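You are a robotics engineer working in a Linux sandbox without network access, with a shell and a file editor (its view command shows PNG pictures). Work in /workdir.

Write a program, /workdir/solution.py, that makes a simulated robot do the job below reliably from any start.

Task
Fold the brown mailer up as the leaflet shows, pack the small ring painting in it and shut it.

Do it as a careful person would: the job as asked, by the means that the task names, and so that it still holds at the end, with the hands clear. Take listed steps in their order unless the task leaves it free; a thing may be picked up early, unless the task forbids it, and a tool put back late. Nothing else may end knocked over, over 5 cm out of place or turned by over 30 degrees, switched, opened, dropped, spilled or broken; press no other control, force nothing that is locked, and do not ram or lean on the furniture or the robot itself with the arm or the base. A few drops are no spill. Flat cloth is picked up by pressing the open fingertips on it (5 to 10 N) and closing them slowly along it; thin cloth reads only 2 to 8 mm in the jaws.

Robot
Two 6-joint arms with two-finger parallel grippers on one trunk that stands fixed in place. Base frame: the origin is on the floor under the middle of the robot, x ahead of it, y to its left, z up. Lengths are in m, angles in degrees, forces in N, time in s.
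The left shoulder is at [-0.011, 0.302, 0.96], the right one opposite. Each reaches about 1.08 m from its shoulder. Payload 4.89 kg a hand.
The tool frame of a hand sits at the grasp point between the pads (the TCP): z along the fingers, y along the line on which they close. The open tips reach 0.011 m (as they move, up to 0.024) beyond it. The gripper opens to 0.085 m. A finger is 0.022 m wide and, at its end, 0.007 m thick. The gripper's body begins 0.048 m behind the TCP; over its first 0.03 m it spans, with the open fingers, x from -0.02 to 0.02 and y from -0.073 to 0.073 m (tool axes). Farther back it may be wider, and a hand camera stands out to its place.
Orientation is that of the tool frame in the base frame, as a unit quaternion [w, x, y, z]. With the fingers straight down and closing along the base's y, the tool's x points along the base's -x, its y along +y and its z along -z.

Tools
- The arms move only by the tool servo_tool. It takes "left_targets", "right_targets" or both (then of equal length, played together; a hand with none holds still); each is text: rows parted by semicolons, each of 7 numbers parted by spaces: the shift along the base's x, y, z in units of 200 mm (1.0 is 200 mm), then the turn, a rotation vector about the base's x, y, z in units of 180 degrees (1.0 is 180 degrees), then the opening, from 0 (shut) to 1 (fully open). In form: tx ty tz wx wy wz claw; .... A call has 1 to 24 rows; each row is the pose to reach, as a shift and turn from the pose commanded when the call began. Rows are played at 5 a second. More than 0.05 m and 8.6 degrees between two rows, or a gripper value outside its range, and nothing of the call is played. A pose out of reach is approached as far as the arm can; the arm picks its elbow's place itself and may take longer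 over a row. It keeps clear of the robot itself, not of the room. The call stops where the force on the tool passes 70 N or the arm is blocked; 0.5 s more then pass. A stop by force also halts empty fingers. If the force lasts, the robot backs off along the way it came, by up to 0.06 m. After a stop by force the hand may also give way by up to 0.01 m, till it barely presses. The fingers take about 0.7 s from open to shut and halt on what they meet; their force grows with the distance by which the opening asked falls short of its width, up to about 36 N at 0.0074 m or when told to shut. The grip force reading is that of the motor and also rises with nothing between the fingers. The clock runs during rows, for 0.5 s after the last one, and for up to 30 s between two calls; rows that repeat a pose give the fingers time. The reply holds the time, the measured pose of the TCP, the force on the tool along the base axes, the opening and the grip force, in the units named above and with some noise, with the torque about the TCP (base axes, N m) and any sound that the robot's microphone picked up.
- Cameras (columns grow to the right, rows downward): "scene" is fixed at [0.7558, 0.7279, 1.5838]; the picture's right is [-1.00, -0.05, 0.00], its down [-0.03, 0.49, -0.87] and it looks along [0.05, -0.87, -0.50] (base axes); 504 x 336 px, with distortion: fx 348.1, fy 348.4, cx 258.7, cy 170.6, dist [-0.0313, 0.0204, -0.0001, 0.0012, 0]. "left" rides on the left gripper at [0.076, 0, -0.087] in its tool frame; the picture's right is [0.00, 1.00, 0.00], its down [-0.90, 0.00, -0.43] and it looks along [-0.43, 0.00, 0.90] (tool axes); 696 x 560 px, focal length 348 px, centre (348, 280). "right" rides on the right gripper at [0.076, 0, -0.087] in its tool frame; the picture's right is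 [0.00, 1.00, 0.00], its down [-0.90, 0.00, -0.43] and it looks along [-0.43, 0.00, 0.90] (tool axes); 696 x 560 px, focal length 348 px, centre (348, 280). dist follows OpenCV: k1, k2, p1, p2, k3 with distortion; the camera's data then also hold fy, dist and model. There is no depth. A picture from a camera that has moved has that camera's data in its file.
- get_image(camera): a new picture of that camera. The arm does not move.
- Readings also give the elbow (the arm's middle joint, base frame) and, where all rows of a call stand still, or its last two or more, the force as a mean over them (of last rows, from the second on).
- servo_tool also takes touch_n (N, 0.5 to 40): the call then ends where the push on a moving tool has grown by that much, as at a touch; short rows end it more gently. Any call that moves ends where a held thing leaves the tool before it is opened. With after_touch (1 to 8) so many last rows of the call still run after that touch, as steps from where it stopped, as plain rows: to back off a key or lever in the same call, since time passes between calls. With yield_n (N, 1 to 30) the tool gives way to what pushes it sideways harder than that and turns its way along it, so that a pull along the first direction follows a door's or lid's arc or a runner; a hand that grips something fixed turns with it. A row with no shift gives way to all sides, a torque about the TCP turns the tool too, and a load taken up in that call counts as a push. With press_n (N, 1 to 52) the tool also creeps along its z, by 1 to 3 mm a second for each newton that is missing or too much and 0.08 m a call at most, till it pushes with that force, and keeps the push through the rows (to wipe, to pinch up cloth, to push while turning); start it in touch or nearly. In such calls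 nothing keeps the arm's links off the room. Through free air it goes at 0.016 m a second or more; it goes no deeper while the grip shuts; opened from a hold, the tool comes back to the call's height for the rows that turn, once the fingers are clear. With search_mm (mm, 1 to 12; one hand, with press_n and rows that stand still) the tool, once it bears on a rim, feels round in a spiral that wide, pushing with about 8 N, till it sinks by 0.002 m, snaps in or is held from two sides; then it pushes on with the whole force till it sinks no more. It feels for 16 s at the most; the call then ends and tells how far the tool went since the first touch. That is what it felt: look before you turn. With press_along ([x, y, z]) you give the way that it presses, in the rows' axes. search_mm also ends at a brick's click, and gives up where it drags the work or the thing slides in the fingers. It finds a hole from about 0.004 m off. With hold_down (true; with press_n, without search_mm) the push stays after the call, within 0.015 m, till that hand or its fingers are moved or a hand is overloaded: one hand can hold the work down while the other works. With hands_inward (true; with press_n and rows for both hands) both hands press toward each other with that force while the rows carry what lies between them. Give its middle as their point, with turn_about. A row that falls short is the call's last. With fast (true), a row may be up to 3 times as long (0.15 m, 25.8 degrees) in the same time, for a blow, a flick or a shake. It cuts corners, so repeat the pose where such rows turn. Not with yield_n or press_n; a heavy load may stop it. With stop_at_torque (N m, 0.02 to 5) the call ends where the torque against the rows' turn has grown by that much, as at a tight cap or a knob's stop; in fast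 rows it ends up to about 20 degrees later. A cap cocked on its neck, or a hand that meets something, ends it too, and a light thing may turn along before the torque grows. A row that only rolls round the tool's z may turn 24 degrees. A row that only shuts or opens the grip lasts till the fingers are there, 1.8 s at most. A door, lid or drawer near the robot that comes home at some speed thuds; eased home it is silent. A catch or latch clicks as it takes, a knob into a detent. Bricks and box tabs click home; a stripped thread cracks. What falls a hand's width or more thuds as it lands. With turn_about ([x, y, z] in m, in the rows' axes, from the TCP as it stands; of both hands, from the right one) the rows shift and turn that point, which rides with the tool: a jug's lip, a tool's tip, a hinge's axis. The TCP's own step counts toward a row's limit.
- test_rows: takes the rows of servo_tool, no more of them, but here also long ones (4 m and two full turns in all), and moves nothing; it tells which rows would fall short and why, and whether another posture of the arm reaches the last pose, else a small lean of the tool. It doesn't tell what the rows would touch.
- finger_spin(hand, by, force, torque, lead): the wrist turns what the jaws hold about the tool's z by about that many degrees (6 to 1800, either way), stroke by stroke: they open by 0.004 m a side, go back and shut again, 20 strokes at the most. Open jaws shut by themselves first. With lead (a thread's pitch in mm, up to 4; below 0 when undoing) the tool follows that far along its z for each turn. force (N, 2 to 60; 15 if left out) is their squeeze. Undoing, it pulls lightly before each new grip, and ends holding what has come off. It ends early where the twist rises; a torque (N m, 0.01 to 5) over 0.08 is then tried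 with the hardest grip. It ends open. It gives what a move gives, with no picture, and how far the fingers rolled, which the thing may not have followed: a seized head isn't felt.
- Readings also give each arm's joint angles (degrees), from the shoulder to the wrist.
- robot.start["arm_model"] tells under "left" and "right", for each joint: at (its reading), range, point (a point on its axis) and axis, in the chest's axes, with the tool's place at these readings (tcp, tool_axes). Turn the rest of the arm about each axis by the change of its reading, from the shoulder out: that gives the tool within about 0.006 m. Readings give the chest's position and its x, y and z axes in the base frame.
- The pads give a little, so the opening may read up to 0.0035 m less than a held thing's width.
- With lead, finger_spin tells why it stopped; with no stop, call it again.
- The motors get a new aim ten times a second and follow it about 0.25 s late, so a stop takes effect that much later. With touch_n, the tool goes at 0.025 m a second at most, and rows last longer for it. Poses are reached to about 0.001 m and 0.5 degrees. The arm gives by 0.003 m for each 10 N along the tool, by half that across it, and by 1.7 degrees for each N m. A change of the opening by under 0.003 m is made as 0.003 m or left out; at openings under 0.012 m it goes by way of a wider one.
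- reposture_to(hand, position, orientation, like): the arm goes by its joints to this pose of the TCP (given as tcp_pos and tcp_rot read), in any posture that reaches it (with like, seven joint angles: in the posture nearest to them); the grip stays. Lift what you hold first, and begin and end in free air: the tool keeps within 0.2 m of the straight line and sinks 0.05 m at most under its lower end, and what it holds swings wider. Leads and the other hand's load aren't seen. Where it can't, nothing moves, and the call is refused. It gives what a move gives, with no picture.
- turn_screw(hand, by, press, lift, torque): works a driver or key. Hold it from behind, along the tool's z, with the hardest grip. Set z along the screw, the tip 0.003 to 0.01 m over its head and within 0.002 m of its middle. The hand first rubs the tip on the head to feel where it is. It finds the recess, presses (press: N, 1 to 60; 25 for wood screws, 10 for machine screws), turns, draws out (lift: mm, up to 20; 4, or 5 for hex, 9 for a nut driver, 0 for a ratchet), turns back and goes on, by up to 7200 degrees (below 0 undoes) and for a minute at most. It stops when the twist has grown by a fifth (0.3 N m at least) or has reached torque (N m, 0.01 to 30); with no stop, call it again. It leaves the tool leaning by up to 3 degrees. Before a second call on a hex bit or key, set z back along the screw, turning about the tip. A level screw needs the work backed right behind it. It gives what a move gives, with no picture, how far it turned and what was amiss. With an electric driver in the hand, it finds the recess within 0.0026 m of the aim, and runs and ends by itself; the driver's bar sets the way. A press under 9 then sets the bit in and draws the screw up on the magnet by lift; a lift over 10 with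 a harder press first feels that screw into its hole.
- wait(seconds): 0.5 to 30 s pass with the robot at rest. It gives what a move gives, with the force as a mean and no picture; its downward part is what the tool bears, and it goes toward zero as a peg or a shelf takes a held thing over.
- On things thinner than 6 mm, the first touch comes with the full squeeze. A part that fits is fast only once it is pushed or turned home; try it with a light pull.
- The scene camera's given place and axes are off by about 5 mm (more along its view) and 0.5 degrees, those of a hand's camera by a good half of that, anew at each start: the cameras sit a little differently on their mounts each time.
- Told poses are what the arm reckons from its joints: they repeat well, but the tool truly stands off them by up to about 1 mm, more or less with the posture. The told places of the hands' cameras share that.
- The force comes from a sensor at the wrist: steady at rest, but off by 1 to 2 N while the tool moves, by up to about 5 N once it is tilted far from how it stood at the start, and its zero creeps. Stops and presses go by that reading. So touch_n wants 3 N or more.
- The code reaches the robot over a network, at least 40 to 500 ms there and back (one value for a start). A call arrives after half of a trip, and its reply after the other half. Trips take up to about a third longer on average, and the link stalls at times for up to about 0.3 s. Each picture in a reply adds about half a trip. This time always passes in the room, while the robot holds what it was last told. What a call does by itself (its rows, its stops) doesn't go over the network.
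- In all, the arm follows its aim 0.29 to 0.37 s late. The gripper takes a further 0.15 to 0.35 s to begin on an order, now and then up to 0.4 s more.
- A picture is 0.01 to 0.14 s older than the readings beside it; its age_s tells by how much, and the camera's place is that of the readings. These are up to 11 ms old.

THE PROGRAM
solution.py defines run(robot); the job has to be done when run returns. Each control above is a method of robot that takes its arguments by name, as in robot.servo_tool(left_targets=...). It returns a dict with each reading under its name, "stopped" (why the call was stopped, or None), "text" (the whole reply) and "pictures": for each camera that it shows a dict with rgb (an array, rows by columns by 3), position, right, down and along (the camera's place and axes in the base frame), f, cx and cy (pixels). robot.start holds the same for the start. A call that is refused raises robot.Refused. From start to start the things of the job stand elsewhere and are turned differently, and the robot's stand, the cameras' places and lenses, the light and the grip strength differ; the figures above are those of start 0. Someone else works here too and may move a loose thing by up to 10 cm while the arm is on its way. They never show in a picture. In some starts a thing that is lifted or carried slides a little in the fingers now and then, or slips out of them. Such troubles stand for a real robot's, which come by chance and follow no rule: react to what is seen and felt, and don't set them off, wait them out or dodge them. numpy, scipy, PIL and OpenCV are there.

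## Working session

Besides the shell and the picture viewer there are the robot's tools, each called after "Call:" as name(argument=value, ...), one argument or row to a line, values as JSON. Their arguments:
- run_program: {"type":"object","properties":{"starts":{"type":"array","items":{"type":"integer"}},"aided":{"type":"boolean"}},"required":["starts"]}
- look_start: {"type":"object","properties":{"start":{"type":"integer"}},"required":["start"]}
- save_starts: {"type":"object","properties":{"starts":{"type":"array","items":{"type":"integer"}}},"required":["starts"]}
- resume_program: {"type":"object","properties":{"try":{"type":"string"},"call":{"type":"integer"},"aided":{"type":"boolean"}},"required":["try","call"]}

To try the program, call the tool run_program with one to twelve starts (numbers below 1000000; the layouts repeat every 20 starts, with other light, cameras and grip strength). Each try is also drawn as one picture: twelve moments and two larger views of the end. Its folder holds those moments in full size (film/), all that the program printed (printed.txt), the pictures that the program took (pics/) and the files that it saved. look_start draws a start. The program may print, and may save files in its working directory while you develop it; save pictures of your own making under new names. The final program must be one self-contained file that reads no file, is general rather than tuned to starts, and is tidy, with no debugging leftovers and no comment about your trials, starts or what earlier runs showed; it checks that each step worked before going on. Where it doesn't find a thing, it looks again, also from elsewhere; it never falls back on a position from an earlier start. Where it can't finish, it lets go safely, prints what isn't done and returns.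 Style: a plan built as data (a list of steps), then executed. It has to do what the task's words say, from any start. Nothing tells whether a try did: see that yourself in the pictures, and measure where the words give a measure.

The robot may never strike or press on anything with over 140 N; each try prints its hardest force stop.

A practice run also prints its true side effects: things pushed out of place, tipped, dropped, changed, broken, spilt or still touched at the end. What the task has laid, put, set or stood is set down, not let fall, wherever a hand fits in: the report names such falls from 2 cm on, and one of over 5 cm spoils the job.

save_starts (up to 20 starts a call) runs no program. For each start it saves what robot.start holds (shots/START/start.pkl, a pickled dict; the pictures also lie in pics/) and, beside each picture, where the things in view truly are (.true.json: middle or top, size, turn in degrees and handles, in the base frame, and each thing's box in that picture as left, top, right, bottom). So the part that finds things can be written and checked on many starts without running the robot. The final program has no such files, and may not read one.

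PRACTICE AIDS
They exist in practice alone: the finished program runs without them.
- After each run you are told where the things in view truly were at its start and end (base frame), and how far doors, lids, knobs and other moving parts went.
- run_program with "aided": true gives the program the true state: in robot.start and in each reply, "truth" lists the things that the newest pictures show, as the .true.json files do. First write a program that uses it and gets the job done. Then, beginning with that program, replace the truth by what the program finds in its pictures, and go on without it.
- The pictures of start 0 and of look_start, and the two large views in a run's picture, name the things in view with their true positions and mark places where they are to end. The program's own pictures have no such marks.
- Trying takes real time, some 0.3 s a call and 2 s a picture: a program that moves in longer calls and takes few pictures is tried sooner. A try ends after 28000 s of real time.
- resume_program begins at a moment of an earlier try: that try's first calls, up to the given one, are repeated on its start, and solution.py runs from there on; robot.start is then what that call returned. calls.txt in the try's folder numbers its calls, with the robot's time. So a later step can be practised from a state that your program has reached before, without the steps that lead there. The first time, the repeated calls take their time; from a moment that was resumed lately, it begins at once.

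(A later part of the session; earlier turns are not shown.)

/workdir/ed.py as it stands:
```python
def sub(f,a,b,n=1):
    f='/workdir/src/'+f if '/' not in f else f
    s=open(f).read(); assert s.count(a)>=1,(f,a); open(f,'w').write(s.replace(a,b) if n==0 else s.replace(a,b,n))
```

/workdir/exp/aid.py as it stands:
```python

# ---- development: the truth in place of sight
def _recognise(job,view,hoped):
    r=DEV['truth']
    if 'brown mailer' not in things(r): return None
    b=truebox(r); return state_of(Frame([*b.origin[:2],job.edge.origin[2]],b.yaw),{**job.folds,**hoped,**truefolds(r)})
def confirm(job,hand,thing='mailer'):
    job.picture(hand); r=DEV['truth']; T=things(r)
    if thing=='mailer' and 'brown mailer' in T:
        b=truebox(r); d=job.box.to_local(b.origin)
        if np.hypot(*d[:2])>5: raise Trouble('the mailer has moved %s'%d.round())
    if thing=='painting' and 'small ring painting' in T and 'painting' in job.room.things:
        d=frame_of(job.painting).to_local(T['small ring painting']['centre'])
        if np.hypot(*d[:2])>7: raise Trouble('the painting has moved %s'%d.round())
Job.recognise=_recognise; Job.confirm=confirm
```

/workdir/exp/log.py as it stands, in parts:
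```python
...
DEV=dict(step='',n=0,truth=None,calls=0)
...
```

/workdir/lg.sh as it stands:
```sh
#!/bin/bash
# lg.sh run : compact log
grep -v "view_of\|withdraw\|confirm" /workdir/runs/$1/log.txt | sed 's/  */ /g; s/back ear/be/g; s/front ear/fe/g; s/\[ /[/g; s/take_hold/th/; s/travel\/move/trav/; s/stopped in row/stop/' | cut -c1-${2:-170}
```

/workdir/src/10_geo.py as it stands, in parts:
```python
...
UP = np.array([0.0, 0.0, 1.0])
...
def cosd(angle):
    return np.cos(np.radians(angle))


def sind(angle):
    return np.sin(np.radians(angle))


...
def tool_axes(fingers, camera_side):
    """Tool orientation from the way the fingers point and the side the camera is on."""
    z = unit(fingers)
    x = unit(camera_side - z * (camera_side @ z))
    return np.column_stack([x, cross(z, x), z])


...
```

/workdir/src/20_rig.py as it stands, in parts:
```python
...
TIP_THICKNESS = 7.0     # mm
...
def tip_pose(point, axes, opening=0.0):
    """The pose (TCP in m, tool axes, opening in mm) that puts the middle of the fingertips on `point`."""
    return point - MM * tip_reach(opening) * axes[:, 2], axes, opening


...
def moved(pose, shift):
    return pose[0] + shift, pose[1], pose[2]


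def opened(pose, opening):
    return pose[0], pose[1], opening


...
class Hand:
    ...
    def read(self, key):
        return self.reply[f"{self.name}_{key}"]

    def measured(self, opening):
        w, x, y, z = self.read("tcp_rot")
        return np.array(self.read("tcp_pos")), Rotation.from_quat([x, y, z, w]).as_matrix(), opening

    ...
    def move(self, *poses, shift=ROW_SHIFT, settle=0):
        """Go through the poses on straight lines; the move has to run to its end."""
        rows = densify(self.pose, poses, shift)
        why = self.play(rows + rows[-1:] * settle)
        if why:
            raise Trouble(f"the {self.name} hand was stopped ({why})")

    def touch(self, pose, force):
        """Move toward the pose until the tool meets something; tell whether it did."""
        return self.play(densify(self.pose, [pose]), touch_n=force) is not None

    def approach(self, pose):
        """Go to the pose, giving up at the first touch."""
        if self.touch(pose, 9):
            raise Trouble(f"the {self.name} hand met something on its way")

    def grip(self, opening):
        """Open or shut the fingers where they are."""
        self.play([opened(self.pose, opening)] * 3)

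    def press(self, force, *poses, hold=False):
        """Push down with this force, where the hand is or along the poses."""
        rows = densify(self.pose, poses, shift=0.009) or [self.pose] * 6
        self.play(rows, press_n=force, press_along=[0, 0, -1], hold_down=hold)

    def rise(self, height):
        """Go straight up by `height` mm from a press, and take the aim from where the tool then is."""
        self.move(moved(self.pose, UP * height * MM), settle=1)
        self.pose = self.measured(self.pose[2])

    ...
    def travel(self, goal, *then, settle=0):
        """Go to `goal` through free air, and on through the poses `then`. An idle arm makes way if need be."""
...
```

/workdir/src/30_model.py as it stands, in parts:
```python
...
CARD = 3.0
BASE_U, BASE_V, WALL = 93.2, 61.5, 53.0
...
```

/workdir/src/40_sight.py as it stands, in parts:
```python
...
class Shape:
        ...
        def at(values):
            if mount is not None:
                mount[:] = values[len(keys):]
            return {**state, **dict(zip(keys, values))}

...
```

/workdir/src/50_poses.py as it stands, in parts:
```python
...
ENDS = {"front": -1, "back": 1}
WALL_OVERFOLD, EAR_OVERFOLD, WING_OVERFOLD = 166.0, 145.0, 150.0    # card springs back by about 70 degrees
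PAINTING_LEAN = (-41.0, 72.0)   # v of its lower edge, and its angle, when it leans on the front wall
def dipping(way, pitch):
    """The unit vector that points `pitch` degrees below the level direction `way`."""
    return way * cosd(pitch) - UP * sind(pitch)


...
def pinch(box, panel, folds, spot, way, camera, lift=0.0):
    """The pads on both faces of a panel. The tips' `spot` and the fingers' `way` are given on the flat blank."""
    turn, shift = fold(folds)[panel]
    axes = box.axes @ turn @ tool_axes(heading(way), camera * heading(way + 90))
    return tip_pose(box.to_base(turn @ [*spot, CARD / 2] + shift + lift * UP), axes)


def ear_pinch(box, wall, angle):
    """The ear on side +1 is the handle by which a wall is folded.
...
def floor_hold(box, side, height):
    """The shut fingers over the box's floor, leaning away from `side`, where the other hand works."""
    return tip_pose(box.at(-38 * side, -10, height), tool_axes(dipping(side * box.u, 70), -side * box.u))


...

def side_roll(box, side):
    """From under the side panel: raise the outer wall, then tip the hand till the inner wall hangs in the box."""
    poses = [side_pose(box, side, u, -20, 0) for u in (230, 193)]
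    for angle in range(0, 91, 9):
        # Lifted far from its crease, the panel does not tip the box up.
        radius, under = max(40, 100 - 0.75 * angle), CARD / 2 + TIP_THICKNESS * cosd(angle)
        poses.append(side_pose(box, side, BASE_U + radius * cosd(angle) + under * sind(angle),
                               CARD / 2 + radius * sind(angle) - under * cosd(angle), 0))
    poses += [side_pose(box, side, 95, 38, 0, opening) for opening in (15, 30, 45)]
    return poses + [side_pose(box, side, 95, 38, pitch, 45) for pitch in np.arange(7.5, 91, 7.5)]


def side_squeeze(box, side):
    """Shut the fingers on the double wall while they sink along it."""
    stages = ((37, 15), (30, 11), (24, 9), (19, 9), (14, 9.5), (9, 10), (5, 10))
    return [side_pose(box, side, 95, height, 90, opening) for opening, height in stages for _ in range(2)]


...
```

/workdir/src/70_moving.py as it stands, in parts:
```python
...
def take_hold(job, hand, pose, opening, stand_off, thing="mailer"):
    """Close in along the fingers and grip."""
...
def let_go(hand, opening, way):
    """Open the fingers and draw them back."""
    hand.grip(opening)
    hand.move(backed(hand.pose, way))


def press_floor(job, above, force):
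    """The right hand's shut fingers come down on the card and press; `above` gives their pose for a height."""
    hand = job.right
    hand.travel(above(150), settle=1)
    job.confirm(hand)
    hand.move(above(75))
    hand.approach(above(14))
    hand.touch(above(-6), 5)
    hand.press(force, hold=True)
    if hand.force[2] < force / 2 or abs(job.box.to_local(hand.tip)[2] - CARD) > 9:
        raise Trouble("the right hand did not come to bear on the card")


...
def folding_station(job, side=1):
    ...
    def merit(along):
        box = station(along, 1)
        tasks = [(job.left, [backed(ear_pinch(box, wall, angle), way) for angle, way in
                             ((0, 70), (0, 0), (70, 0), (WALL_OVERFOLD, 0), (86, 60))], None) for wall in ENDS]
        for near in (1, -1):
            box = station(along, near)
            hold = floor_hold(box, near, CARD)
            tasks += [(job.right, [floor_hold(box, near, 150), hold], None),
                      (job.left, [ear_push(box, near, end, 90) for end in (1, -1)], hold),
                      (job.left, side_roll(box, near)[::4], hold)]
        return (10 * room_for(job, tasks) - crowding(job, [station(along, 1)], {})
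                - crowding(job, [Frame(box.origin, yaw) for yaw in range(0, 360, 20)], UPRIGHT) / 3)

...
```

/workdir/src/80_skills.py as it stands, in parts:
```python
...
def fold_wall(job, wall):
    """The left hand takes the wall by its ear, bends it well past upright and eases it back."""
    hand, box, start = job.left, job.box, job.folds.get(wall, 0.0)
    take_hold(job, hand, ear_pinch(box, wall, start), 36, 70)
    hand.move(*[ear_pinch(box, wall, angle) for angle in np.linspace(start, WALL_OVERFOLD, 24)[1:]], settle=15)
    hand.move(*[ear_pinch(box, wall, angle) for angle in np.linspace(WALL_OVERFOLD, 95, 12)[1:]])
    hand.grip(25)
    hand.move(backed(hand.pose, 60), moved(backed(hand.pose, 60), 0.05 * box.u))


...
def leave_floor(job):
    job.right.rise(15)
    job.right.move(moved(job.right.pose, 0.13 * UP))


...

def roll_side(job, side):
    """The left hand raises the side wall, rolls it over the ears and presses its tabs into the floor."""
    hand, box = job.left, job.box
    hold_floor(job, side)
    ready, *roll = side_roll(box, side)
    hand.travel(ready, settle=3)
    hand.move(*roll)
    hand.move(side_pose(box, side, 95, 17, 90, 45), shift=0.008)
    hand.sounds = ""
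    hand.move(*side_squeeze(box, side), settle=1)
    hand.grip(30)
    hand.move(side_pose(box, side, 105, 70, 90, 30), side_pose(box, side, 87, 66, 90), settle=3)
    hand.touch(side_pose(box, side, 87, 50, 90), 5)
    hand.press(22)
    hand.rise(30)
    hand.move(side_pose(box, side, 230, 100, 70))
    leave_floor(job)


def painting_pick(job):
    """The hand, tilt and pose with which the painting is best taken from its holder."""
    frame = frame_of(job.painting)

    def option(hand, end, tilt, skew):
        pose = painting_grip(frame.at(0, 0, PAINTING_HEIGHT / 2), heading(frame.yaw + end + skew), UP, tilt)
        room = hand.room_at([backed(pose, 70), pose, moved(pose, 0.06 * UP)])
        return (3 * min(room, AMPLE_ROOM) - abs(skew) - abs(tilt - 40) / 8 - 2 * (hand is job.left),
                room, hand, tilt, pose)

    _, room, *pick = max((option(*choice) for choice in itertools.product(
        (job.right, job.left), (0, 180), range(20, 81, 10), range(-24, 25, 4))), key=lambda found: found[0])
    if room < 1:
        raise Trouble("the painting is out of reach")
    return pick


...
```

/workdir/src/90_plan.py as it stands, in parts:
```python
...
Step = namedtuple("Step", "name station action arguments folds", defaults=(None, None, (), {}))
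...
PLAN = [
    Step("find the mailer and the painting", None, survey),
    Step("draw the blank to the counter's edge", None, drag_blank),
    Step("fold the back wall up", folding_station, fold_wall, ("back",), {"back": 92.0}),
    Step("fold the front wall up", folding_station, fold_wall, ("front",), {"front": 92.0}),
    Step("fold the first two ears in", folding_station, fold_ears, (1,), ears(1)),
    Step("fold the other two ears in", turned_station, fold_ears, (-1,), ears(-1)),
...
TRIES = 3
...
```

View /workdir/v/p.png

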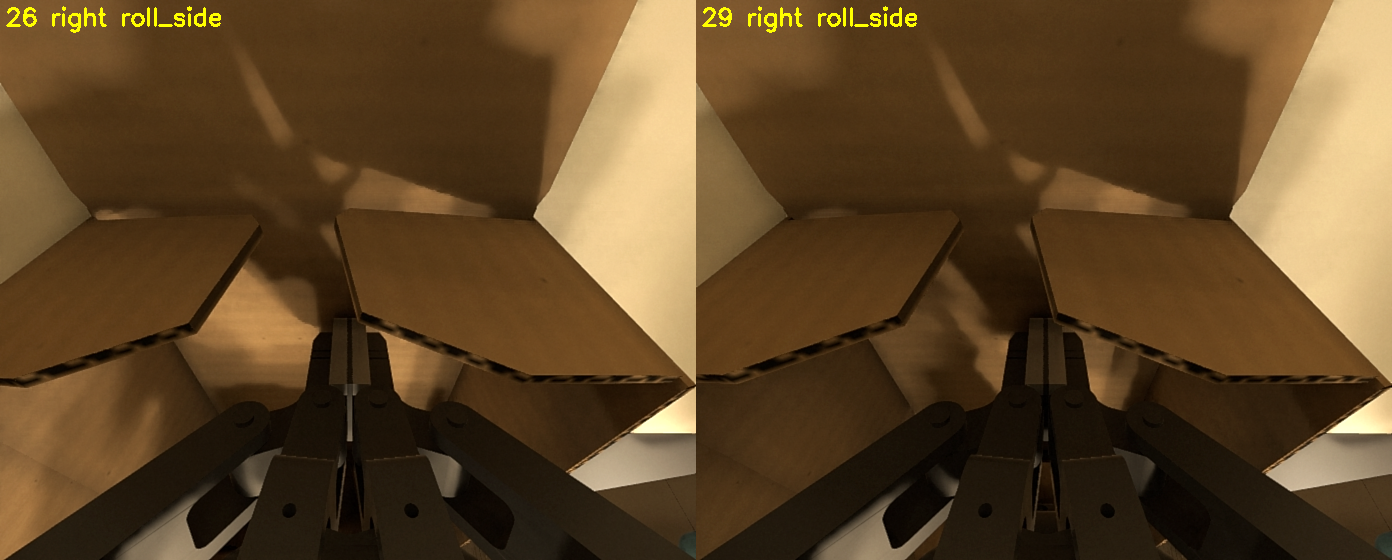

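```bash
cd /workdir && grep -n "^KEEP_DRAW" -B1 -A2 runs/064_start2/solution.py; grep -n "^def ear_keep" -A9 runs/064_start2/solution.py;  ./lg.sh 063_start2 175 | head -24; cat fake.py | head -70
```

```text
891-
892:KEEP_DRAW = [(93, 56, 85), (90, 52, 76), (85, 49, 66), (81, 46.5, 57)]
893-
894-
887:def ear_keep(box, side, u, height, opening):
888-    """Each finger on top of one ear of this side: pressed and drawn in, they pull both walls upright."""
889-    return tip_pose(box.at(side * u, 0, height), tool_axes(dipping(-side * box.u, 85), side * box.u), opening)
890-
891-
892-KEEP_DRAW = [(93, 56, 85), (90, 52, 76), (85, 49, 66), (81, 46.5, 57)]
893-
894-
895-def side_pose(box, side, u, height, pitch, opening=0.0):
896-    """At a side wall, with the pad's end of the lower, or outer, finger at `u` and `height`."""
STEP 6 roll the first side wall over and lock it calls 118
 119 t275 l th/trav [-247.7 -7.6 1.9] w31.8 [-1.7 -1.6 -0.1] 
 back 71, front 75, L be 78, L fe 79, R be 78, R fe 78 (array([0., 0.]), np.float64(0.0)) 
 122 t280 l th/approach/touch [-187.9 -7.8 2.2] w31.8 [-1.7 -1.6 -0.4] 
 back 71, front 75, L be 78, L fe 79, R be 78, R fe 78 (array([0., 0.]), np.float64(0.0)) 
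 124 t282 l keep_ears/th/grip [-187.2 -7.8 2.1] w3.0 [-1.9 -1.5 -0.3] 
 back 71, front 75, L be 78, L fe 79, R be 78, R fe 78 (array([0., 0.]), np.float64(0.0)) 
 126 t288 r keep_ears/trav [60.7 6.6 175.1] w85.1 [0.4 -0.7 0. ] 
 back 71, front 75, L be 78, L fe 79, R be 78, R fe 78 (array([0.2, 0.2]), np.float64(0.1)) 
 128 t291 r keep_ears/trav [92.9 0.2 68.4] w85.1 [0.7 -0.4 -0.4] 
 back 71, front 75, L be 78, L fe 79, R be 78, R fe 78 (array([0.1, 0.2]), np.float64(0.2)) 
 130 t293 r roll_side/keep_ears/move [92.9 0.1 57.4] w85.1 [1.3 -1.3 2.8] 
 back 71, front 75, L be 78, L fe 79, R be 78, R fe 78 (array([0.1, 0.2]), np.float64(0.2)) 
 132 t299 r roll_side/keep_ears/move [93. 0.2 55. ] w77.3 [1.5 -1.2 5.4] 
 back 77, front 80, L be 78, L fe 79, R be 79, R fe 78 (array([-0. , 0.1]), np.float64(0.1)) 
 134 t302 r roll_side/keep_ears/move [91.6 0.5 51.6] w64.8 [2. -1.3 5.4] 
 back 85, front 88, L fe 79, R be 81, R fe 81 (array([-0. , 0.1]), np.float64(0.1)) 
 136 t308 r roll_side/keep_ears/move [90.3 0.1 49.5] w55.1 [1.3 -0.7 5.5] 
 back 89, front 92, L fe 79, lid -3, R be 83, R fe 83 (array([-0.1, -0.1]), np.float64(0.2)) 
 138 t310 r roll_side/keep_ears/press [90.4 -0.1 48.9] w57.7 [0. -2.3 13.7] 
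 back 90, front 92, L fe 79, lid -5, R be 83, R fe 83 (array([-0.1, -0.1]), np.float64(0.2)) 
 140 t313 l keep_ears/let_go/grip [-188.4 -8.1 2.6] w31.8 [-1.8 -1.4 -0.1] 
 back 90, front 92, L fe 79, lid -5, R be 83, R fe 83 (array([0.1, 0.2]), np.float64(0.2)) 
 142 t315 l keep_ears/let_go/move [-233.4 -7.6 2.6] w31.8 [-1.5 -1.4 -0.2] 
from lib import *
import sys
class Fake:
    "kinematics only"
    class Refused(Exception): pass
    def __init__(s,k):
        s.start=startdata(k); s.t=0; s.state=dict(s.start); s.calls=0; s.pics=0; s.least={}
        s.arms={n:Arm(s.start['arm_model'][n],np.array(s.start['chest position'])) for n in ('left','right')}
        s.j={n:np.array(s.start[n+'_joint angles'])[s.arms[n].used] for n in s.arms}; s.bad=[]; s.job=None; s.gap=999; s.slack=999; s.cg=999
    def servo_tool(s,**kw):
        r={k:v for k,v in s.state.items() if k.startswith(('left_','right_','chest'))}; r['stopped']=None; s.calls+=1
        for n,a in s.arms.items():
            if n+'_targets' not in kw: continue
            p0,R0,_,_=a.forward(s.j[n]); rows=[[float(x) for x in t.split()] for t in kw[n+'_targets'].split(';')]
            assert len(rows)<=24
            if kw.get('touch_n',9)<9: rows[-1]=[x*0.5 for x in rows[-1][:6]]+rows[-1][6:]; r['stopped']='touch'
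            o='left' if n=='right' else 'right'; ob=s.arms[o].body(s.j[o])
            for x in rows:
                j=a.solve((p0+0.2*np.array(x[:3]),from_rotvec(np.pi*np.array(x[3:6]))@R0))
                if j is None or np.abs(j-s.j[n]).max()>60 or a.slack(j)<-3: r[n+' hand out of reach']='fake %s'%(None if j is None else j.round()); break
                s.j[n]=j; b=a.body(j); s.slack=min(s.slack,a.slack(j)); s.gap=min(s.gap,(distance.cdist(b,ob)/MM-BODY_RADII[:,None]-BODY_RADII).min()); s.cg=min(s.cg,s.job.room.gap_to_counter(b[4:],BODY_RADII[4:]))
            s.t+=0.2*len(rows)+0.9
            p,R,_,_=a.forward(s.j[n]); q=Rotation.from_matrix(R).as_quat(); w=rows[-1][6]*0.085
            r[n+'_tcp_pos']=p; r[n+'_tcp_rot']=q[[3,0,1,2]]; r[n+'_gripper_width']=max(w,s.thick); r[n+'_joint angles']=np.insert(s.j[n],2,0); r[n+'_ft_force']=[0,0,17]
        r['t']=s.t; s.state=r; return r
    thick=0.003
G=globals()
def survey_(job):
    S=pickle.load(open(f'/workdir/shots/{job.robot.k}/survey.pkl','rb')); job.room.edge=Frame(*S['E']); job.note_mailer(S['box']); job.note_painting(S['painting'])
    job.ground=Ground.__new__(Ground); job.ground.edge=job.edge; job.ground.gaps=S['gaps']; job.height_felt=True; job.robot.job=job
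def pic_(job,*a): job.robot.pics+=1
Job.look_for_painting=lambda job: [job.view_of(frame_of(job.painting).at(0,0,40),a,380) for a in (-90,0)]
Job.picture=pic_
Job.recognise=lambda job,view,hoped: state_of(job.box,{**job.folds,**hoped})
Job.confirm=pic_
_th=take_hold
def take_hold_(job,hand,pose,o,s,thing='mailer'):
    job.robot.thick=0.003 if thing=='mailer' else 0.017; _th(job,hand,pose,o,s,thing); job.robot.thick=0.003
_st=stroke
def stroke_(job,goal):
    a=job.box; _st(job,goal); b=job.box; f=lambda x:'(%d,%d,%d)'%(*job.edge.to_local(x.origin)[:2],wrap(x.yaw-job.edge.yaw))
    job.robot.notes.append(f(b)+'g%d'%job.ground.gap(job.room.things['mailer']))
import lib
_tr=Hand.travel
def travel_(h,goal,*a,**k):
    try: _tr(h,goal,*a,**k)
    except Trouble:
        if os.environ.get('WHY'): explain(h,[h.pose,goal]); explain(h.other,[h.other.pose])
        raise
Hand.travel=travel_
lib.take_hold=take_hold_; lib.stroke=stroke_
def fake(k,upto=99,quiet=False):
    r=Fake(k); r.k=k; r.notes=[]; job=Job(r); survey_(job); t=time.time(); out=[]
    for i,step in enumerate(PLAN[1:upto],1):
        r.gap=r.slack=r.cg=999
        try:
            if step.station: bring(job,step.station(job))
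            step.action(job,*step.arguments); job.look(step.folds)
        except Trouble as e:
            out.append('FAIL %d %s: %s'%(i,step.name,e)); break
        if r.gap<25 or r.slack<3 or r.cg<4: out.append('%d:arms %.0f slack %.0f counter %.0f'%(i,r.gap,r.slack,r.cg))
        if step.action is stand_painting: r.notes.append('P')
    print(k,'t=%.0f calls %d pics %d cpu %.0f'%(r.t,r.calls,r.pics,time.time()-t),' '.join(r.notes),'|','; '.join(out),flush=True)
    return job
if __name__=='__main__':
    for k in map(int,sys.argv[1:]): fake(k)
```

```bash
cd /workdir && grep -n "^def ear_pinch" -A6 runs/062_start2/solution.py; grep -n "^def fold_wall" -A9 runs/062_start2/solution.py; grep -n "^def folding_station" -A22 runs/062_start2/solution.py | grep -n "keep\|hold"
```

```text
860:def ear_pinch(box, wall, angle):
861-    """The ear on side +1 is the handle by which a wall is folded."""
862-    end = ENDS[wall]
863-    return pinch(box, wall, {wall: angle}, (116, 85 * end), 180 + 30 * end, end, lift=1.0)
864-
865-
866-def floor_hold(box, side, height):
1325:def fold_wall(job, wall):
1326-    """The left hand takes the wall by its ear, bends it well past upright and eases it back."""
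1327-    hand, box, start = job.left, job.box, job.folds.get(wall, 0.0)
1328-    take_hold(job, hand, ear_pinch(box, wall, start), 36, 70)
1329-    hand.move(*[ear_pinch(box, wall, angle) for angle in np.linspace(start, WALL_OVERFOLD, 20)[1:]], settle=15)
1330-    hand.move(*[ear_pinch(box, wall, angle) for angle in np.linspace(WALL_OVERFOLD, 86, 9)[1:]])
1331-    hand.grip(25)
1332-    hand.move(backed(hand.pose, 60), moved(backed(hand.pose, 60), 0.05 * box.u))
1333-
1334-
12:1281-            hold, keep = floor_hold(box, near, CARD), ear_keep(box, -near, *KEEP_DRAW[-1])
13:1282-            tasks += [(job.right, [floor_hold(box, near, 150), hold], None), (job.right, [keep], None),
14:1283-                      (job.left, [ear_push(box, near, end, 90) for end in (1, -1)], hold),
15:1284-                      (job.left, side_roll(box, near)[::4], hold if near > 0 else keep)]
```

```bash
cd /workdir && cat > /tmp/e.py <<'E'
from ed import sub
import re
s=open('src/50_poses.py').read()
a=s.index('def ear_pinch'); b=s.index('def floor_hold')
s=s[:a]+'''def ear_pinch(box, wall, angle):
    """The ear on side +1 is the handle by which a wall is folded."""
    end = ENDS[wall]
    return pinch(box, wall, {wall: angle}, (116, 85 * end), 180 + 30 * end, end, lift=1.0)


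'''+s[b:]
open('src/50_poses.py','w').write(s)
sub('src/50_poses.py','166.0, 145.0, 150.0    # card springs back by about 70','143.0, 145.0, 150.0    # card springs back by about 65')
sub('src/50_poses.py','''def side_pose(''','''def ear_draw(box, side):
    """Each finger on top of one ear of this side: as they sink and close in, they pull both walls upright."""
    return [tip_pose(box.at(side * u, 0, height), tool_axes(dipping(-side * box.u, 82), side * box.u), opening)
            for u, height, opening in ((95, 95, 85), (93, 56, 85), (91, 52, 76), (89, 49, 66), (87, 46.5, 57))]


def side_pose(''')
sub('src/80_skills.py','np.linspace(start, WALL_OVERFOLD, 24)[1:]], settle=15)','np.linspace(start, WALL_OVERFOLD, 20)[1:]], settle=5)')
sub('src/80_skills.py','np.linspace(WALL_OVERFOLD, 95, 12)','np.linspace(WALL_OVERFOLD, 86, 9)')
sub('src/80_skills.py','''    hand.move(side_pose(box, side, 95, 17, 90, 45), shift=0.008)
''','''    first = job.folds.get(("inner", -side), 0) < 45
    if first:
        draw_walls(job, side)
    hand.move(side_pose(box, side, 95, 17, 90, 45), shift=0.008)
    if first:
        job.right.move(moved(job.right.pose, 0.012 * UP), ear_draw(box, -side)[0], floor_hold(box, side, 85))
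        bear_down(job, lambda height: floor_hold(box, side, height), 20)
''')
sub('src/80_skills.py','''def roll_side(''','''def draw_walls(job, side):
    """Walls that lean outward lift their ears into the side wall's way, so the right hand pulls them upright."""
    hand = job.right
    above, *draw = ear_draw(job.box, -side)
    hand.rise(15)
    hand.move(floor_hold(job.box, side, 85), above, settle=3)
    for pose in draw:
        hand.move(pose, shift=0.012, settle=1)


def roll_side(''')
sub('src/70_moving.py','''def press_floor(job, above, force):
    """The right hand's shut fingers come down on the card and press; `above` gives their pose for a height."""
    hand = job.right
    hand.travel(above(150), settle=1)
    job.confirm(hand)
    hand.move(above(75))
    hand.approach(above(14))
''','''def press_floor(job, above, force):
    """The right hand's shut fingers go to the card and press; `above` gives their pose for a height."""
    job.right.travel(above(150), settle=1)
    job.confirm(job.right)
    job.right.move(above(75))
    bear_down(job, above, force)


def bear_down(job, above, force):
    hand = job.right
    hand.approach(above(14))
''')
sub('src/90_plan.py','''    Step("fold the back wall up", folding_station, fold_wall, ("back",), {"back": 92.0}),
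    Step("fold the front wall up", folding_station, fold_wall, ("front",), {"front": 92.0}),
''','''    Step("fold the front wall up", folding_station, fold_wall, ("front",), {"front": 78.0}),
    Step("fold the back wall up", folding_station, fold_wall, ("back",), {"back": 75.0}),
''')
sub('src/70_moving.py','''                      (job.left, side_roll(box, near)[::4], hold)]
''','''                      (job.left, side_roll(box, near)[::4], hold),
                      (job.right, ear_draw(box, -near)[::4], side_roll(box, near)[-1])]
''')
E
./py /tmp/e.py; cat > exp/x.py <<'E'
DEV.update(resume=('062_start2',6),stop=9,peek=('roll_side',),cams=('right',)); TRIES=1
E
./mk.sh exp/log.py exp/aid.py exp/x.py
```

```text
(no output)
```

Call:
resume_program(
  try="062_start2",
  call=117,
  aided=true,
)

```text
start 2: the program ran to its end; ended at 367 s after 64 calls; force stops 0; side effects: none; picture: runs/068_start2/film.png
truly, at the start (base frame, m): brown mailer middle [0.745, -0.301, 0.913], turned -132.0 degrees; small ring painting middle [0.99, -0.064, 0.967], turned -8.0 degrees; brown mailer inside top [0.748, -0.304, 0.914], turned -132.0 degrees; brown mailer right front ear middle [0.602, -0.329, 0.913], turned to -0.0 degrees (shut 90.0, open 0.0); brown mailer right inner wall middle [0.625, -0.434, 0.913], turned to 0.0 degrees (shut 90.0, open 0.0); brown mailer right wall top middle [0.645, -0.412, 0.913], turned to -0.0 degrees (shut 90.0, open 0.0); brown mailer right outer wall middle [0.665, -0.39, 0.913], turned to -0.0 degrees (shut 90.0, open 0.0)
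truly, at the end (base frame, m): brown mailer middle [0.707, -0.206, 0.912], turned -46.0 degrees; small ring painting middle [0.99, -0.064, 0.967], turned -8.0 degrees; brown mailer inside top [0.71, -0.204, 0.914], turned -46.0 degrees; brown mailer left wall top middle [0.619, -0.117, 0.958], turned to 34.9 degrees (shut 90.0, open 0.0); brown mailer left lid wing middle [0.699, -0.073, 1.024], turned to 0.0 degrees (shut 90.0, open 0.0); brown mailer left inner wall middle [0.636, -0.134, 0.972], turned to 68.8 degrees (shut 90.0, open 0.0); brown mailer tuck flap middle [0.784, -0.131, 1.103], turned to 0.0 degrees (shut 90.0, open 0.0); brown mailer left outer wall middle [0.631, -0.128, 0.934], turned to 52.4 degrees (shut 90.0, open 0.0); brown mailer left front ear middle [0.612, -0.167, 0.942], turned to 79.2 degrees (shut 90.0, open 0.0); brown mailer left back ear middle [0.67, -0.109, 0.943], turned to 77.9 degrees (shut 90.0, open 0.0); brown mailer lid middle [0.77, -0.145, 1.022], turned to -0.6 degrees (shut 90.0, open 0.0); brown mailer front wall middle [0.66, -0.253, 0.938], turned to 79.2 degrees (shut 90.0, open 0.0); brown mailer back wall middle [0.756, -0.159, 0.938], turned to 77.0 degrees (shut 90.0, open 0.0); brown mailer right lid wing middle [0.841, -0.217, 1.024], turned to 0.0 degrees (shut 90.0, open 0.0); brown mailer right back ear middle [0.803, -0.245, 0.943], turned to 78.8 degrees (shut 90.0, open 0.0); brown mailer right front ear middle [0.746, -0.303, 0.942], turned to 78.2 degrees (shut 90.0, open 0.0)
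truly, parts that move: brown mailer right front ear turns from 90 (shut) to 0 (open) degrees: -0 at the start, -0 to 87.2 on the way, 78.2 at the end; brown mailer right inner wall turns from 90 (shut) to 0 (open) degrees: 0 at the start, -0.4 to 0 on the way, -0.4 at the end; brown mailer right wall top turns from 90 (shut) to 0 (open) degrees: -0 at the start, -0.3 to -0 on the way, -0.3 at the end; brown mailer right outer wall turns from 90 (shut) to 0 (open) degrees: -0 at the start, -0 to 0.5 on the way, 0.4 at the end; brown mailer left inner wall turns from 90 (shut) to 0 (open) degrees: 0 at the start, 0 to 120.2 on the way, 68.8 at the end; brown mailer left wall top turns from 90 (shut) to 0 (open) degrees: 0 at the start, 0 to 79.2 on the way, 34.9 at the end; brown mailer left outer wall turns from 90 (shut) to 0 (open) degrees: 0.2 at the start, 0.2 to 98.2 on the way, 52.4 at the end; brown mailer left front ear turns from 90 (shut) to 0 (open) degrees: 79.2 at the start, 79.2 to 123.2 on the way, 79.2 at the end
roll the first side wall over and lock it: not folded: [('outer', -1), ('top', -1), ('inner', -1)]
Not done: roll the first side wall over and lock it; roll the other side wall over and lock it; stand the painting in the box; lay the painting flat; fold one wing of the lid in; fold the other wing in; fold the flap; shut the lid
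```

```bash
cd /workdir && ./lg.sh 068_start2 200 | tail -48 | grep -v " pic " | sed 's/, R be 7., R fe 7.//; s/roll_side\///' | awk '{if ($0 ~ /^ [0-9]+ t/) printf "\n%s", $0; else printf " |%s", $0}' | cut -c1-210
```

```text
 | back 70, front 72, L be 116, L fe 122, L inner 13, L outer 98, L top 46 box [0.1 0.2] 0.2 tilt 0 
 131 t301 l move [-72.3 -7.5 43.5] w51.1 [0.7 0.1 7.7]  | back 68, front 70, L be 101, L fe 97, L inner 65, L outer 92, L top 27 box [0.1 0.2] 0.2 tilt 0 
 133 t303 r draw_walls/rise/move [38.3 -10.3 12. ] w0.0 [1.5 -1.3 -0.4]  | back 68, front 70, L be 102, L fe 98, L inner 64, L outer 92, L top 28 box [0.1 0.2] 0.2 tilt 0 
 135 t306 r draw_walls/move [94.8 -0.1 94.7] w85.1 [1.2 -0.9 -0.1]  | back 68, front 70, L be 102, L fe 98, L inner 64, L outer 93, L top 28 box [0.4 0.2] 0.1 tilt 0 
 137 t308 r draw_walls/move [93. 0.1 58.1] w85.5 [0.8 -1.2 4.1]  | back 68, front 71, L be 102, L fe 98, L inner 64, L outer 92, L top 28 box [0.4 0.2] 0.1 tilt 0 
 139 t310 r draw_walls/move [91.7 -0. 56.2] w77.0 [2.6 -0.9 8.3]  | back 74, front 76, L be 99, L fe 101, L inner 63, L outer 93, L top 38, R be 80, R fe 80 box [0.4 0.2] 0.1 tilt 0 
 141 t312 r draw_walls/move [89.6 0.7 53.3] w67.3 [2.3 -1.3 8. ]  | back 81, front 83, L be 100, L fe 103, L inner 63, L outer 92, L top 42, R be 83, R fe 83 box [0.4 0.2] 0.1 tilt 0 
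 143 t314 r draw_walls/move [87.8 0.6 51.1] w58.8 [2.3 -0.9 7.2]  | back 85, front 87, L be 91, L fe 91, L inner 63, L outer 90, L top 44, R be 86, R fe 87 box [0.4 0.2] 0.1 tilt 0 
 145 t316 l move [-73.3 -7.6 20.9] w50.3 [-2.6 -0.1 7. ]  | back 87, front 88, L be 90, L fe 90, L inner 64, L outer 90, L top 79, R be 87, R fe 87 box [0.6 0.1] 0.1 tilt 0 
 147 t319 r move [37.7 -10.1 85.5] w0.0 [1.5 -1.9 0.3]  | back 82, front 82, L be 89, L fe 89, L inner 71, L outer 86, L top 62 box [2.8 -0.2] -0.5 tilt 0 
 149 t323 r bear_down/approach/touch [37.8 -9.7 14.2] w0.0 [1.3 -1.5 0.2]  | back 82, front 82, L be 89, L fe 89, L inner 71, L outer 86, L top 62 box [2.8 -0.2] -0.5 tilt 0 
 151 t325 r bear_down/touch [37.6 -9.7 6.4] w0.0 [1.9 -1.2 1.8] stop 1 (righ:  | back 81, front 82, L be 89, L fe 89, L inner 71, L outer 86, L top 62 box [2.8 -0.2] -0.5 tilt 0 
 153 t328 r bear_down/press [37.7 -9.8 5.9] w0.0 [-0.8 -3.9 16.7]  | back 81, front 82, L be 89, L fe 89, L inner 71, L outer 86, L top 61 box [2.8 -0.2] -0.5 tilt 0 
 155 t331 l move [-82.3 -8.3 7.8] w20.0 [2.9 0.8 -1.5] stop 7 (left:  | back 82, front 82, L be 90, L fe 90, L inner 112, L outer 90, L top 55 box [2.7 -0.3] -0.5 tilt 0 
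 157 t334 l move [-88.9 -8.1 8.3] w9.2 [12.8 -0.1 0.6]  | back 82, front 82, L be 90, L fe 90, L inner 120, L outer 90, L top 59 box [1.4 -0.2] -0.5 tilt 0 
 159 t337 l grip [-89.2 -8.5 10.2] w30.7 [1.6 0.4 0.6]  | back 83, front 83, L be 89, L fe 89, L inner 108, L outer 89, L top 58 box [1.4 -0.2] -0.5 tilt 0 
 161 t340 l move [-87.3 -7.6 65.9] w0.0 [0.2 -0.1 1.2]  | back 77, front 80, L be 78, L fe 79, L inner 69, L outer 52, L top 40 box [1.4 -0.2] -0.5 tilt 0 
 163 t342 l touch [-87. -7.8 63.3] w0.0 [-0.1 -0.4 1.5] stop 1 (left:  | back 77, front 80, L be 78, L fe 79, L inner 72, L outer 52, L top 40 box [1.6 -0.1] -0.5 tilt 0 
 165 t344 l press [-85.8 -7.5 61.3] w0.0 [1.1 0.8 16.1]  | back 78, front 79, L be 79, L fe 79, L inner 79, L outer 53, L top 35 box [1.6 -0.1] -0.5 tilt 0 
 167 t346 l rise/move [-87.7 -7.6 79.5] w0.0 [-0.1 -0.2 1. ]  | back 77, front 79, L be 78, L fe 79, L inner 69, L outer 52, L top 35 box [1.6 -0.1] -0.5 tilt 0 
 169 t348 l move [-229.1 -8.1 100. ] w0.0 [0.1 -0.4 0.3]  | back 77, front 79, L be 78, L fe 79, L inner 69, L outer 52, L top 35 box [1.6 -0.1] -0.5 tilt 0 
 171 t350 r leave_floor/rise/move [38. -10.1 12. ] w0.0 [1.5 -1.3 -0.4]  | back 77, front 79, L be 78, L fe 79, L inner 69, L outer 52, L top 35 box [1.7 -0.2] -0.4 tilt 0 
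 173 t351 r leave_floor/move [37.8 -9.4 142. ] w0.0 [1.6 -1.4 -0.8]  | back 77, front 79, L be 78, L fe 79, L inner 69, L outer 52, L top 35 box [1.6 -0.3] -0.4 tilt 0  |PRINT roll the first side wall over and 
```

```bash
cd /workdir && cat > /tmp/e.py <<'E'
from ed import sub
sub('src/80_skills.py','''        job.right.move(moved(job.right.pose, 0.012 * UP), ear_draw(box, -side)[0], floor_hold(box, side, 85))
        bear_down(job, lambda height: floor_hold(box, side, height), 20)
''','''        # Held hard, the walls would lean in and jam the inner wall.
        job.right.move(job.right.measured(job.right.pose[2]))
''')
sub('src/80_skills.py','''        hand.move(pose, shift=0.012, settle=1)


def roll_side''','''        hand.move(pose, shift=0.012, settle=1)
    hand.press(14, hold=True)


def roll_side''')
sub('src/70_moving.py','''    job.right.travel(above(150), settle=1)
    job.confirm(job.right)
    job.right.move(above(75))
    bear_down(job, above, force)


def bear_down(job, above, force):
    hand = job.right
''','''    hand = job.right
    hand.travel(above(150), settle=1)
    job.confirm(hand)
    hand.move(above(75))
''')
E
./py /tmp/e.py; cat > exp/x.py <<'E'
DEV.update(resume=('062_start2',6),stop=9,peek=('roll_side',),cams=('right',)); TRIES=1
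E
./mk.sh exp/log.py exp/aid.py exp/x.py; cat > lp.sh <<'E'
#!/bin/bash
# lp.sh run : compact log with peeks on the same line
./lg.sh $1 400 | grep -v " pic .*\(press_floor\|take_hold\)" | sed 's/, R be 7., R fe 7.//; s/roll_side\///; s/ tilt 0//' | awk '{if ($0 ~ /^ [0-9]+ t|STEP|PRINT| pic /) printf "\n%s", $0; else printf " |%s", $0}' | cut -c1-${2:-210}
E
chmod +x lp.sh
```

```text
(no output)
```

Call:
resume_program(
  try="062_start2",
  call=117,
  aided=true,
)

```text
start 2: the program ran to its end; ended at 363 s after 62 calls; force stops 0; side effects: art box left side is still touched; art box left inner is still touched; picture: runs/069_start2/film.png
truly, at the start (base frame, m): brown mailer middle [0.745, -0.301, 0.913], turned -132.0 degrees; small ring painting middle [0.99, -0.064, 0.967], turned -8.0 degrees; brown mailer inside top [0.748, -0.304, 0.914], turned -132.0 degrees; brown mailer right front ear middle [0.602, -0.329, 0.913], turned to -0.0 degrees (shut 90.0, open 0.0); brown mailer right inner wall middle [0.625, -0.434, 0.913], turned to 0.0 degrees (shut 90.0, open 0.0); brown mailer right wall top middle [0.645, -0.412, 0.913], turned to -0.0 degrees (shut 90.0, open 0.0); brown mailer right outer wall middle [0.665, -0.39, 0.913], turned to -0.0 degrees (shut 90.0, open 0.0)
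truly, at the end (base frame, m): brown mailer middle [0.541, -0.112, 1.05], turned -62.0 degrees; small ring painting middle [0.99, -0.064, 0.967], turned -8.0 degrees; brown mailer inside top [0.544, -0.11, 1.048], turned -62.0 degrees; brown mailer left front ear middle [0.502, -0.034, 1.101], turned to 89.0 degrees (shut 90.0, open 0.0); brown mailer left wall top middle [0.538, -0.008, 1.087], turned to 41.4 degrees (shut 90.0, open 0.0); brown mailer left outer wall middle [0.517, -0.019, 1.071], turned to 86.1 degrees (shut 90.0, open 0.0); brown mailer left inner wall middle [0.534, -0.031, 1.076], turned to 102.3 degrees (shut 90.0, open 0.0); brown mailer left back ear middle [0.537, -0.011, 1.041], turned to 88.9 degrees (shut 90.0, open 0.0); brown mailer front wall middle [0.53, -0.122, 1.118], turned to 84.7 degrees (shut 90.0, open 0.0); brown mailer left lid wing middle [0.614, 0.041, 1.06], turned to 0.0 degrees (shut 90.0, open 0.0); brown mailer back wall middle [0.591, -0.083, 1.013], turned to 84.7 degrees (shut 90.0, open 0.0); brown mailer lid middle [0.66, -0.05, 1.053], turned to -1.4 degrees (shut 90.0, open 0.0); brown mailer right front ear middle [0.591, -0.213, 1.097], turned to 43.7 degrees (shut 90.0, open 0.0); brown mailer tuck flap middle [0.726, -0.017, 1.091], turned to 0.0 degrees (shut 90.0, open 0.0); brown mailer right back ear middle [0.632, -0.184, 1.023], turned to 48.0 degrees (shut 90.0, open 0.0); brown mailer right outer wall middle [0.593, -0.219, 1.041], turned to -11.2 degrees (shut 90.0, open 0.0)
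truly, parts that move: brown mailer right front ear turns from 90 (shut) to 0 (open) degrees: -0 at the start, -0 to 87.4 on the way, 43.7 at the end; brown mailer right inner wall turns from 90 (shut) to 0 (open) degrees: 0 at the start, -2.1 to 0 on the way, -1.6 at the end; brown mailer right wall top turns from 90 (shut) to 0 (open) degrees: -0 at the start, -2.5 to 1.3 on the way, -1.6 at the end; brown mailer right outer wall turns from 90 (shut) to 0 (open) degrees: -0 at the start, -21.3 to 15.7 on the way, -11.2 at the end; brown mailer left inner wall turns from 90 (shut) to 0 (open) degrees: 0 at the start, 0 to 124.7 on the way, 102.3 at the end; brown mailer left wall top turns from 90 (shut) to 0 (open) degrees: 0 at the start, 0 to 60.3 on the way, 41.4 at the end; brown mailer left outer wall turns from 90 (shut) to 0 (open) degrees: 0.2 at the start, 0.2 to 98.1 on the way, 86.1 at the end; brown mailer left front ear turns from 90 (shut) to 0 (open) degrees: 79.2 at the start, 79.2 to 123 on the way, 89 at the end
roll the first side wall over and lock it: not folded: [('top', -1), ('inner', -1)]
Not done: roll the first side wall over and lock it; roll the other side wall over and lock it; stand the painting in the box; lay the painting flat; fold one wing of the lid in; fold the other wing in; fold the flap; shut the lid
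```

```bash
cd /workdir && ./lp.sh 069_start2 | tail -23
```

```text
 133 t302 l move [-72.9 -7.7 43.9] w50.7 [0.2 1.2 8.7]  | back 68, front 70, L be 100, L fe 96, L inner 65, L outer 91, L top 28 box [0.1 0.2] 0.2 
 135 t303 r draw_walls/rise/move [38.4 -9.8 11.6] w0.0 [1.4 -1.6 -0.3]  | back 68, front 70, L be 101, L fe 96, L inner 65, L outer 92, L top 28 box [0.1 0.2] 0.2 
 137 t306 r draw_walls/move [94.5 -0.3 95.5] w85.1 [1.2 -1. -0.1]  | back 68, front 70, L be 101, L fe 96, L inner 65, L outer 92, L top 28 box [0.3 0.1] 0.1 
 139 t308 r draw_walls/move [93. -0.1 58. ] w85.5 [0.6 -1.6 3.8]  | back 68, front 70, L be 101, L fe 96, L inner 65, L outer 92, L top 28 box [0.3 0.1] 0.1 
 141 t310 r draw_walls/move [91.7 0.2 56.9] w77.7 [2.6 -0.6 7.4]  | back 72, front 75, L be 98, L fe 97, L inner 64, L outer 92, L top 36, R be 80, R fe 80 box [0.3 0.1] 0.1 
 143 t312 r draw_walls/move [89.9 -0.2 53.5] w67.0 [2.3 -1.2 7.7]  | back 80, front 83, L be 97, L fe 101, L inner 64, L outer 92, L top 40, R be 83, R fe 83 box [0.3 0.1] 0.1 
 145 t313 r draw_walls/move [87.5 -0.4 50.5] w59.2 [2.4 -1.4 6.8]  | back 86, front 88, L be 90, L fe 90, L inner 64, L outer 90, L top 42, R be 87, R fe 87 box [0.4 -0.1] 0.1 
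 147 t317 r draw_walls/press [87.4 -0.5 45. ] w60.7 [1.2 -1.5 9.4]  | back 90, front 92, L be 90, L fe 90, L inner 64, L outer 90, L top 42, R be 87, R fe 87 box [0.4 -0.1] 0.1 
 149 t320 l move [-73.9 -8.1 23.9] w51.4 [-6.4 0.1 11.5]  | back 91, front 92, L be 90, L fe 90, L inner 83, L outer 90, L top 52, R be 87, R fe 87 box [0.6 0.1] 0.1 
 151 t321 r move [87.6 -0.3 43.4] w61.1 [0.3 -4. 15. ]  | back 91, front 92, L be 90, L fe 90, L inner 83, L outer 90, L top 52, R be 87, R fe 87 box [0.6 0.1] 0.1 
 153 t325 l move [-89.5 -8.2 15.9] w40.0 [11.5 1. 6.7]  | back 91, front 92, L be 90, L fe 90, L inner 119, L outer 90, L top 60, R lid wing -2 box [-9.1 1.2] 0.5 
 155 t328 l grip [-89.8 -8.5 17.4] w29.6 [-1.2 -0.1 2.7] stop 2 (left:  | back 89, front 90, L be 90, L fe 90, L inner 105, L outer 89, L top 48, R lid wing -2 box [-9.3 1.2] 0.4 
 157 t331 l grip [-92.3 -8. 10.8] w29.2 [1.7 -0.3 1.1]  | back 89, front 90, L be 89, L fe 90, L inner 109, L outer 88, L top 49, R lid wing -2 box [-9.3 1.4] 0.4 
 159 t334 l move [-89.9 -8.1 63.8] w19.6 [-3.1 0.1 -2.6]  | front 87, L be 90, L fe 90, L inner 125, L outer 90, L top 47, R be 81, R fe 79, R outer 16 box [-11.1 1.5] 0.4 tilt 17 
 161 t336 l touch [-89.9 -8.5 49.6] w17.0 [-4.7 0.6 -0.5]  | front 87, L be 90, L fe 90, L inner 122, L outer 90, L top 54, R be 84, R fe 83, R outer 12 box [-7.1 1.3] 0.5 tilt 12 
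 163 t339 l press [-88.7 -8.2 14. ] w9.2 [-3.3 0.2 -0.2]  | front 87, L be 90, L fe 90, L inner 119, L outer 90, L top 60, R be 87, R fe 85, R outer 5 box [1.3 1.2] 0.3 tilt 1 
 165 t342 l rise/move [-89.3 -7.8 43.9] w15.9 [-0.8 0.5 -5.3]  | front 87, L be 90, L fe 90, L inner 124, L outer 90, L top 47, R be 85, R fe 83, R outer 11 box [-5.8 1.1] 0.3 tilt 11 
 167 t345 l move [-228.7 -8.8 100.2] w9.2 [-0.5 -0.4 -0.7]  | back 87, front 87, L be 90, L fe 90, L inner 120, L outer 90, L top 60, R be 48, R fe 43, R outer -21 box [-140.9 0.2] 0.0 tilt 20 
 169 t347 r leave_floor/rise/move [87.9 -0.4 54.9] w56.2 [1. -1.1 -0.4]  | back 87, front 87, L be 90, L fe 90, L inner 120, L outer 90, L top 60, R be 48, R fe 43, R outer -16 box [-140.7 0.1] 0.1 tilt 20 
 171 t348 r leave_floor/move [87.9 0.3 185.8] w56.2 [0.7 -1. -0.3]  | back 87, front 87, L be 90, L fe 90, L inner 120, L outer 90, L top 60, R fe 43, R inner -2, R outer -16, R top -2 box [-140.6 0.2] 0.1 tilt
 pic 22 right look back 87, front 87, L be 90, L fe 90, L inner 120, L outer 90, L top 60, R be 48, R fe 43 ([0.607, -0.105, 1.033], -45.0, 20) 
PRINT roll the first side wall over and lock it: not folded: [('top', -1), ('inner', -1)]
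PRINT Not done: roll the first side wall over and lock it; roll the other side wall over and lock it; stand the painting in the box; lay the painting flat; fold one wing of the lid in; fold the other wing in; f
```

```bash
cd /workdir && cat > /tmp/e.py <<'E'
from ed import sub
s=open('src/50_poses.py').read()
a=s.index('def ear_draw'); b=s.index('def side_pose')
s=s[:a]+'''def ear_hold(box, side, u, height, opening):
    """Each finger on top of one ear of this side."""
    return tip_pose(box.at(side * u, 0, height), tool_axes(dipping(-side * box.u, 82), side * box.u), opening)


'''+s[b:]
a=s.index('def side_roll'); b=s.index('def side_squeeze')
s=s[:a]+'''def side_raise(box, side):
    """From under the side panel: raise the outer wall, then open the fingers against it.

    The fingers slide toward the crease all the while, so that they do not lift the box.
    """
    poses = [side_pose(box, side, u, -20, 0) for u in (230, 193)]
    for angle in range(0, 91, 9):
        radius, under = 100 - 0.55 * angle, CARD / 2 + TIP_THICKNESS * cosd(angle)
        poses.append(side_pose(box, side, BASE_U + radius * cosd(angle) + under * sind(angle),
                               CARD / 2 + radius * sind(angle) - under * cosd(angle), 0))
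    return poses + [side_pose(box, side, 95, 52 - opening / 5, -6, opening) for opening in range(12, 67, 9)]


def side_roll(box, side, pitches):
    """The lower finger holds the outer wall; as the hand tips, the upper one rolls the inner wall over it."""
    return [side_pose(box, side, 95, 38, pitch, np.interp(pitch, (0, 90), (66, 45))) for pitch in pitches]


'''+s[b:]
open('src/50_poses.py','w').write(s)
s=open('src/80_skills.py').read()
a=s.index('def draw_walls'); b=s.index('def painting_pick')
s=s[:a]+'''def hold_ears(job, side):
    """Walls that lean outward would lift their ears into the side wall's way.

    So the right hand bears on the far ears and draws them together and inward, which pulls both walls
    upright and holds the box down. Meanwhile the left hand steadies the box by the near side panel.
    """
    hand, box = job.right, job.box
    take_hold(job, job.left, pinch(box, "base", {}, (188 * side, -8), 90 + 90 * side, side, lift=0.5), 32, 60)
    hand.travel(ear_hold(box, -side, 95, 125, 85), ear_hold(box, -side, 94, 70, 85))
    for stage in ((93, 56, 85), (91, 52, 76), (88, 49, 66), (82, 47, 58), (74, 46, 60), (66, 46, 67)):
        hand.move(ear_hold(box, -side, *stage), shift=0.006, settle=1)
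    hand.press(20, hold=True)
    let_go(job.left, 32, 45)


def roll_side(job, side):
    """The left hand raises the side wall, rolls it over the ears and presses its tabs into the floor."""
    hand, box = job.left, job.box
    first = job.folds.get(("inner", -side), 0) < 45
    (hold_ears if first else hold_floor)(job, side)
    ready, *raising = side_raise(box, side)
    hand.travel(ready, settle=3)
    hand.move(*raising)
    hand.move(*side_roll(box, side, range(0, 61, 6)))
    if first:
        # Held hard, the walls lean in and would jam the inner wall.
        job.right.press(9, opened(moved(job.right.pose, -0.014 * side * box.u), 63), hold=True)
    hand.move(*side_roll(box, side, range(66, 91, 6)))
    hand.move(side_pose(box, side, 95, 17, 90, 45), shift=0.008)
    hand.sounds = ""
    hand.move(*side_squeeze(box, side), settle=1)
    hand.grip(30)
    hand.move(side_pose(box, side, 105, 70, 90, 30), side_pose(box, side, 87, 66, 90), settle=3)
    hand.touch(side_pose(box, side, 87, 50, 90), 5)
    hand.press(22)
    hand.rise(30)
    hand.move(side_pose(box, side, 230, 100, 70))
    leave_floor(job)


'''+s[b:]
open('src/80_skills.py','w').write(s)
sub('src/70_moving.py','''                      (job.left, side_roll(box, near)[::4], hold),
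                      (job.right, ear_draw(box, -near)[::4], side_roll(box, near)[-1])]
''','''                      (job.left, side_raise(box, near)[::6] + side_roll(box, near, (45, 90)), hold),
                      (job.right, [ear_hold(box, -near, 80, 46, 63)], *side_roll(box, near, [90]))]
''')
E
./py /tmp/e.py; cat > exp/x.py <<'E'
DEV.update(resume=('062_start2',6),stop=7,peek=('roll_side',),cams=('right',)); TRIES=1
def roll_side(job,side,_r=roll_side):
    h=job.left; m=h.move
    def mv(*p,**k):
        if len(p)>10 and not k:
            for i in range(0,len(p),5): m(*p[i:i+5],**k)
        else: m(*p,**k)
    h.move=mv; _r(job,side); del h.move
PLAN[6]=PLAN[6]._replace(action=roll_side)
E
./mk.sh exp/log.py exp/aid.py exp/x.py
```

```text
(no output)
```

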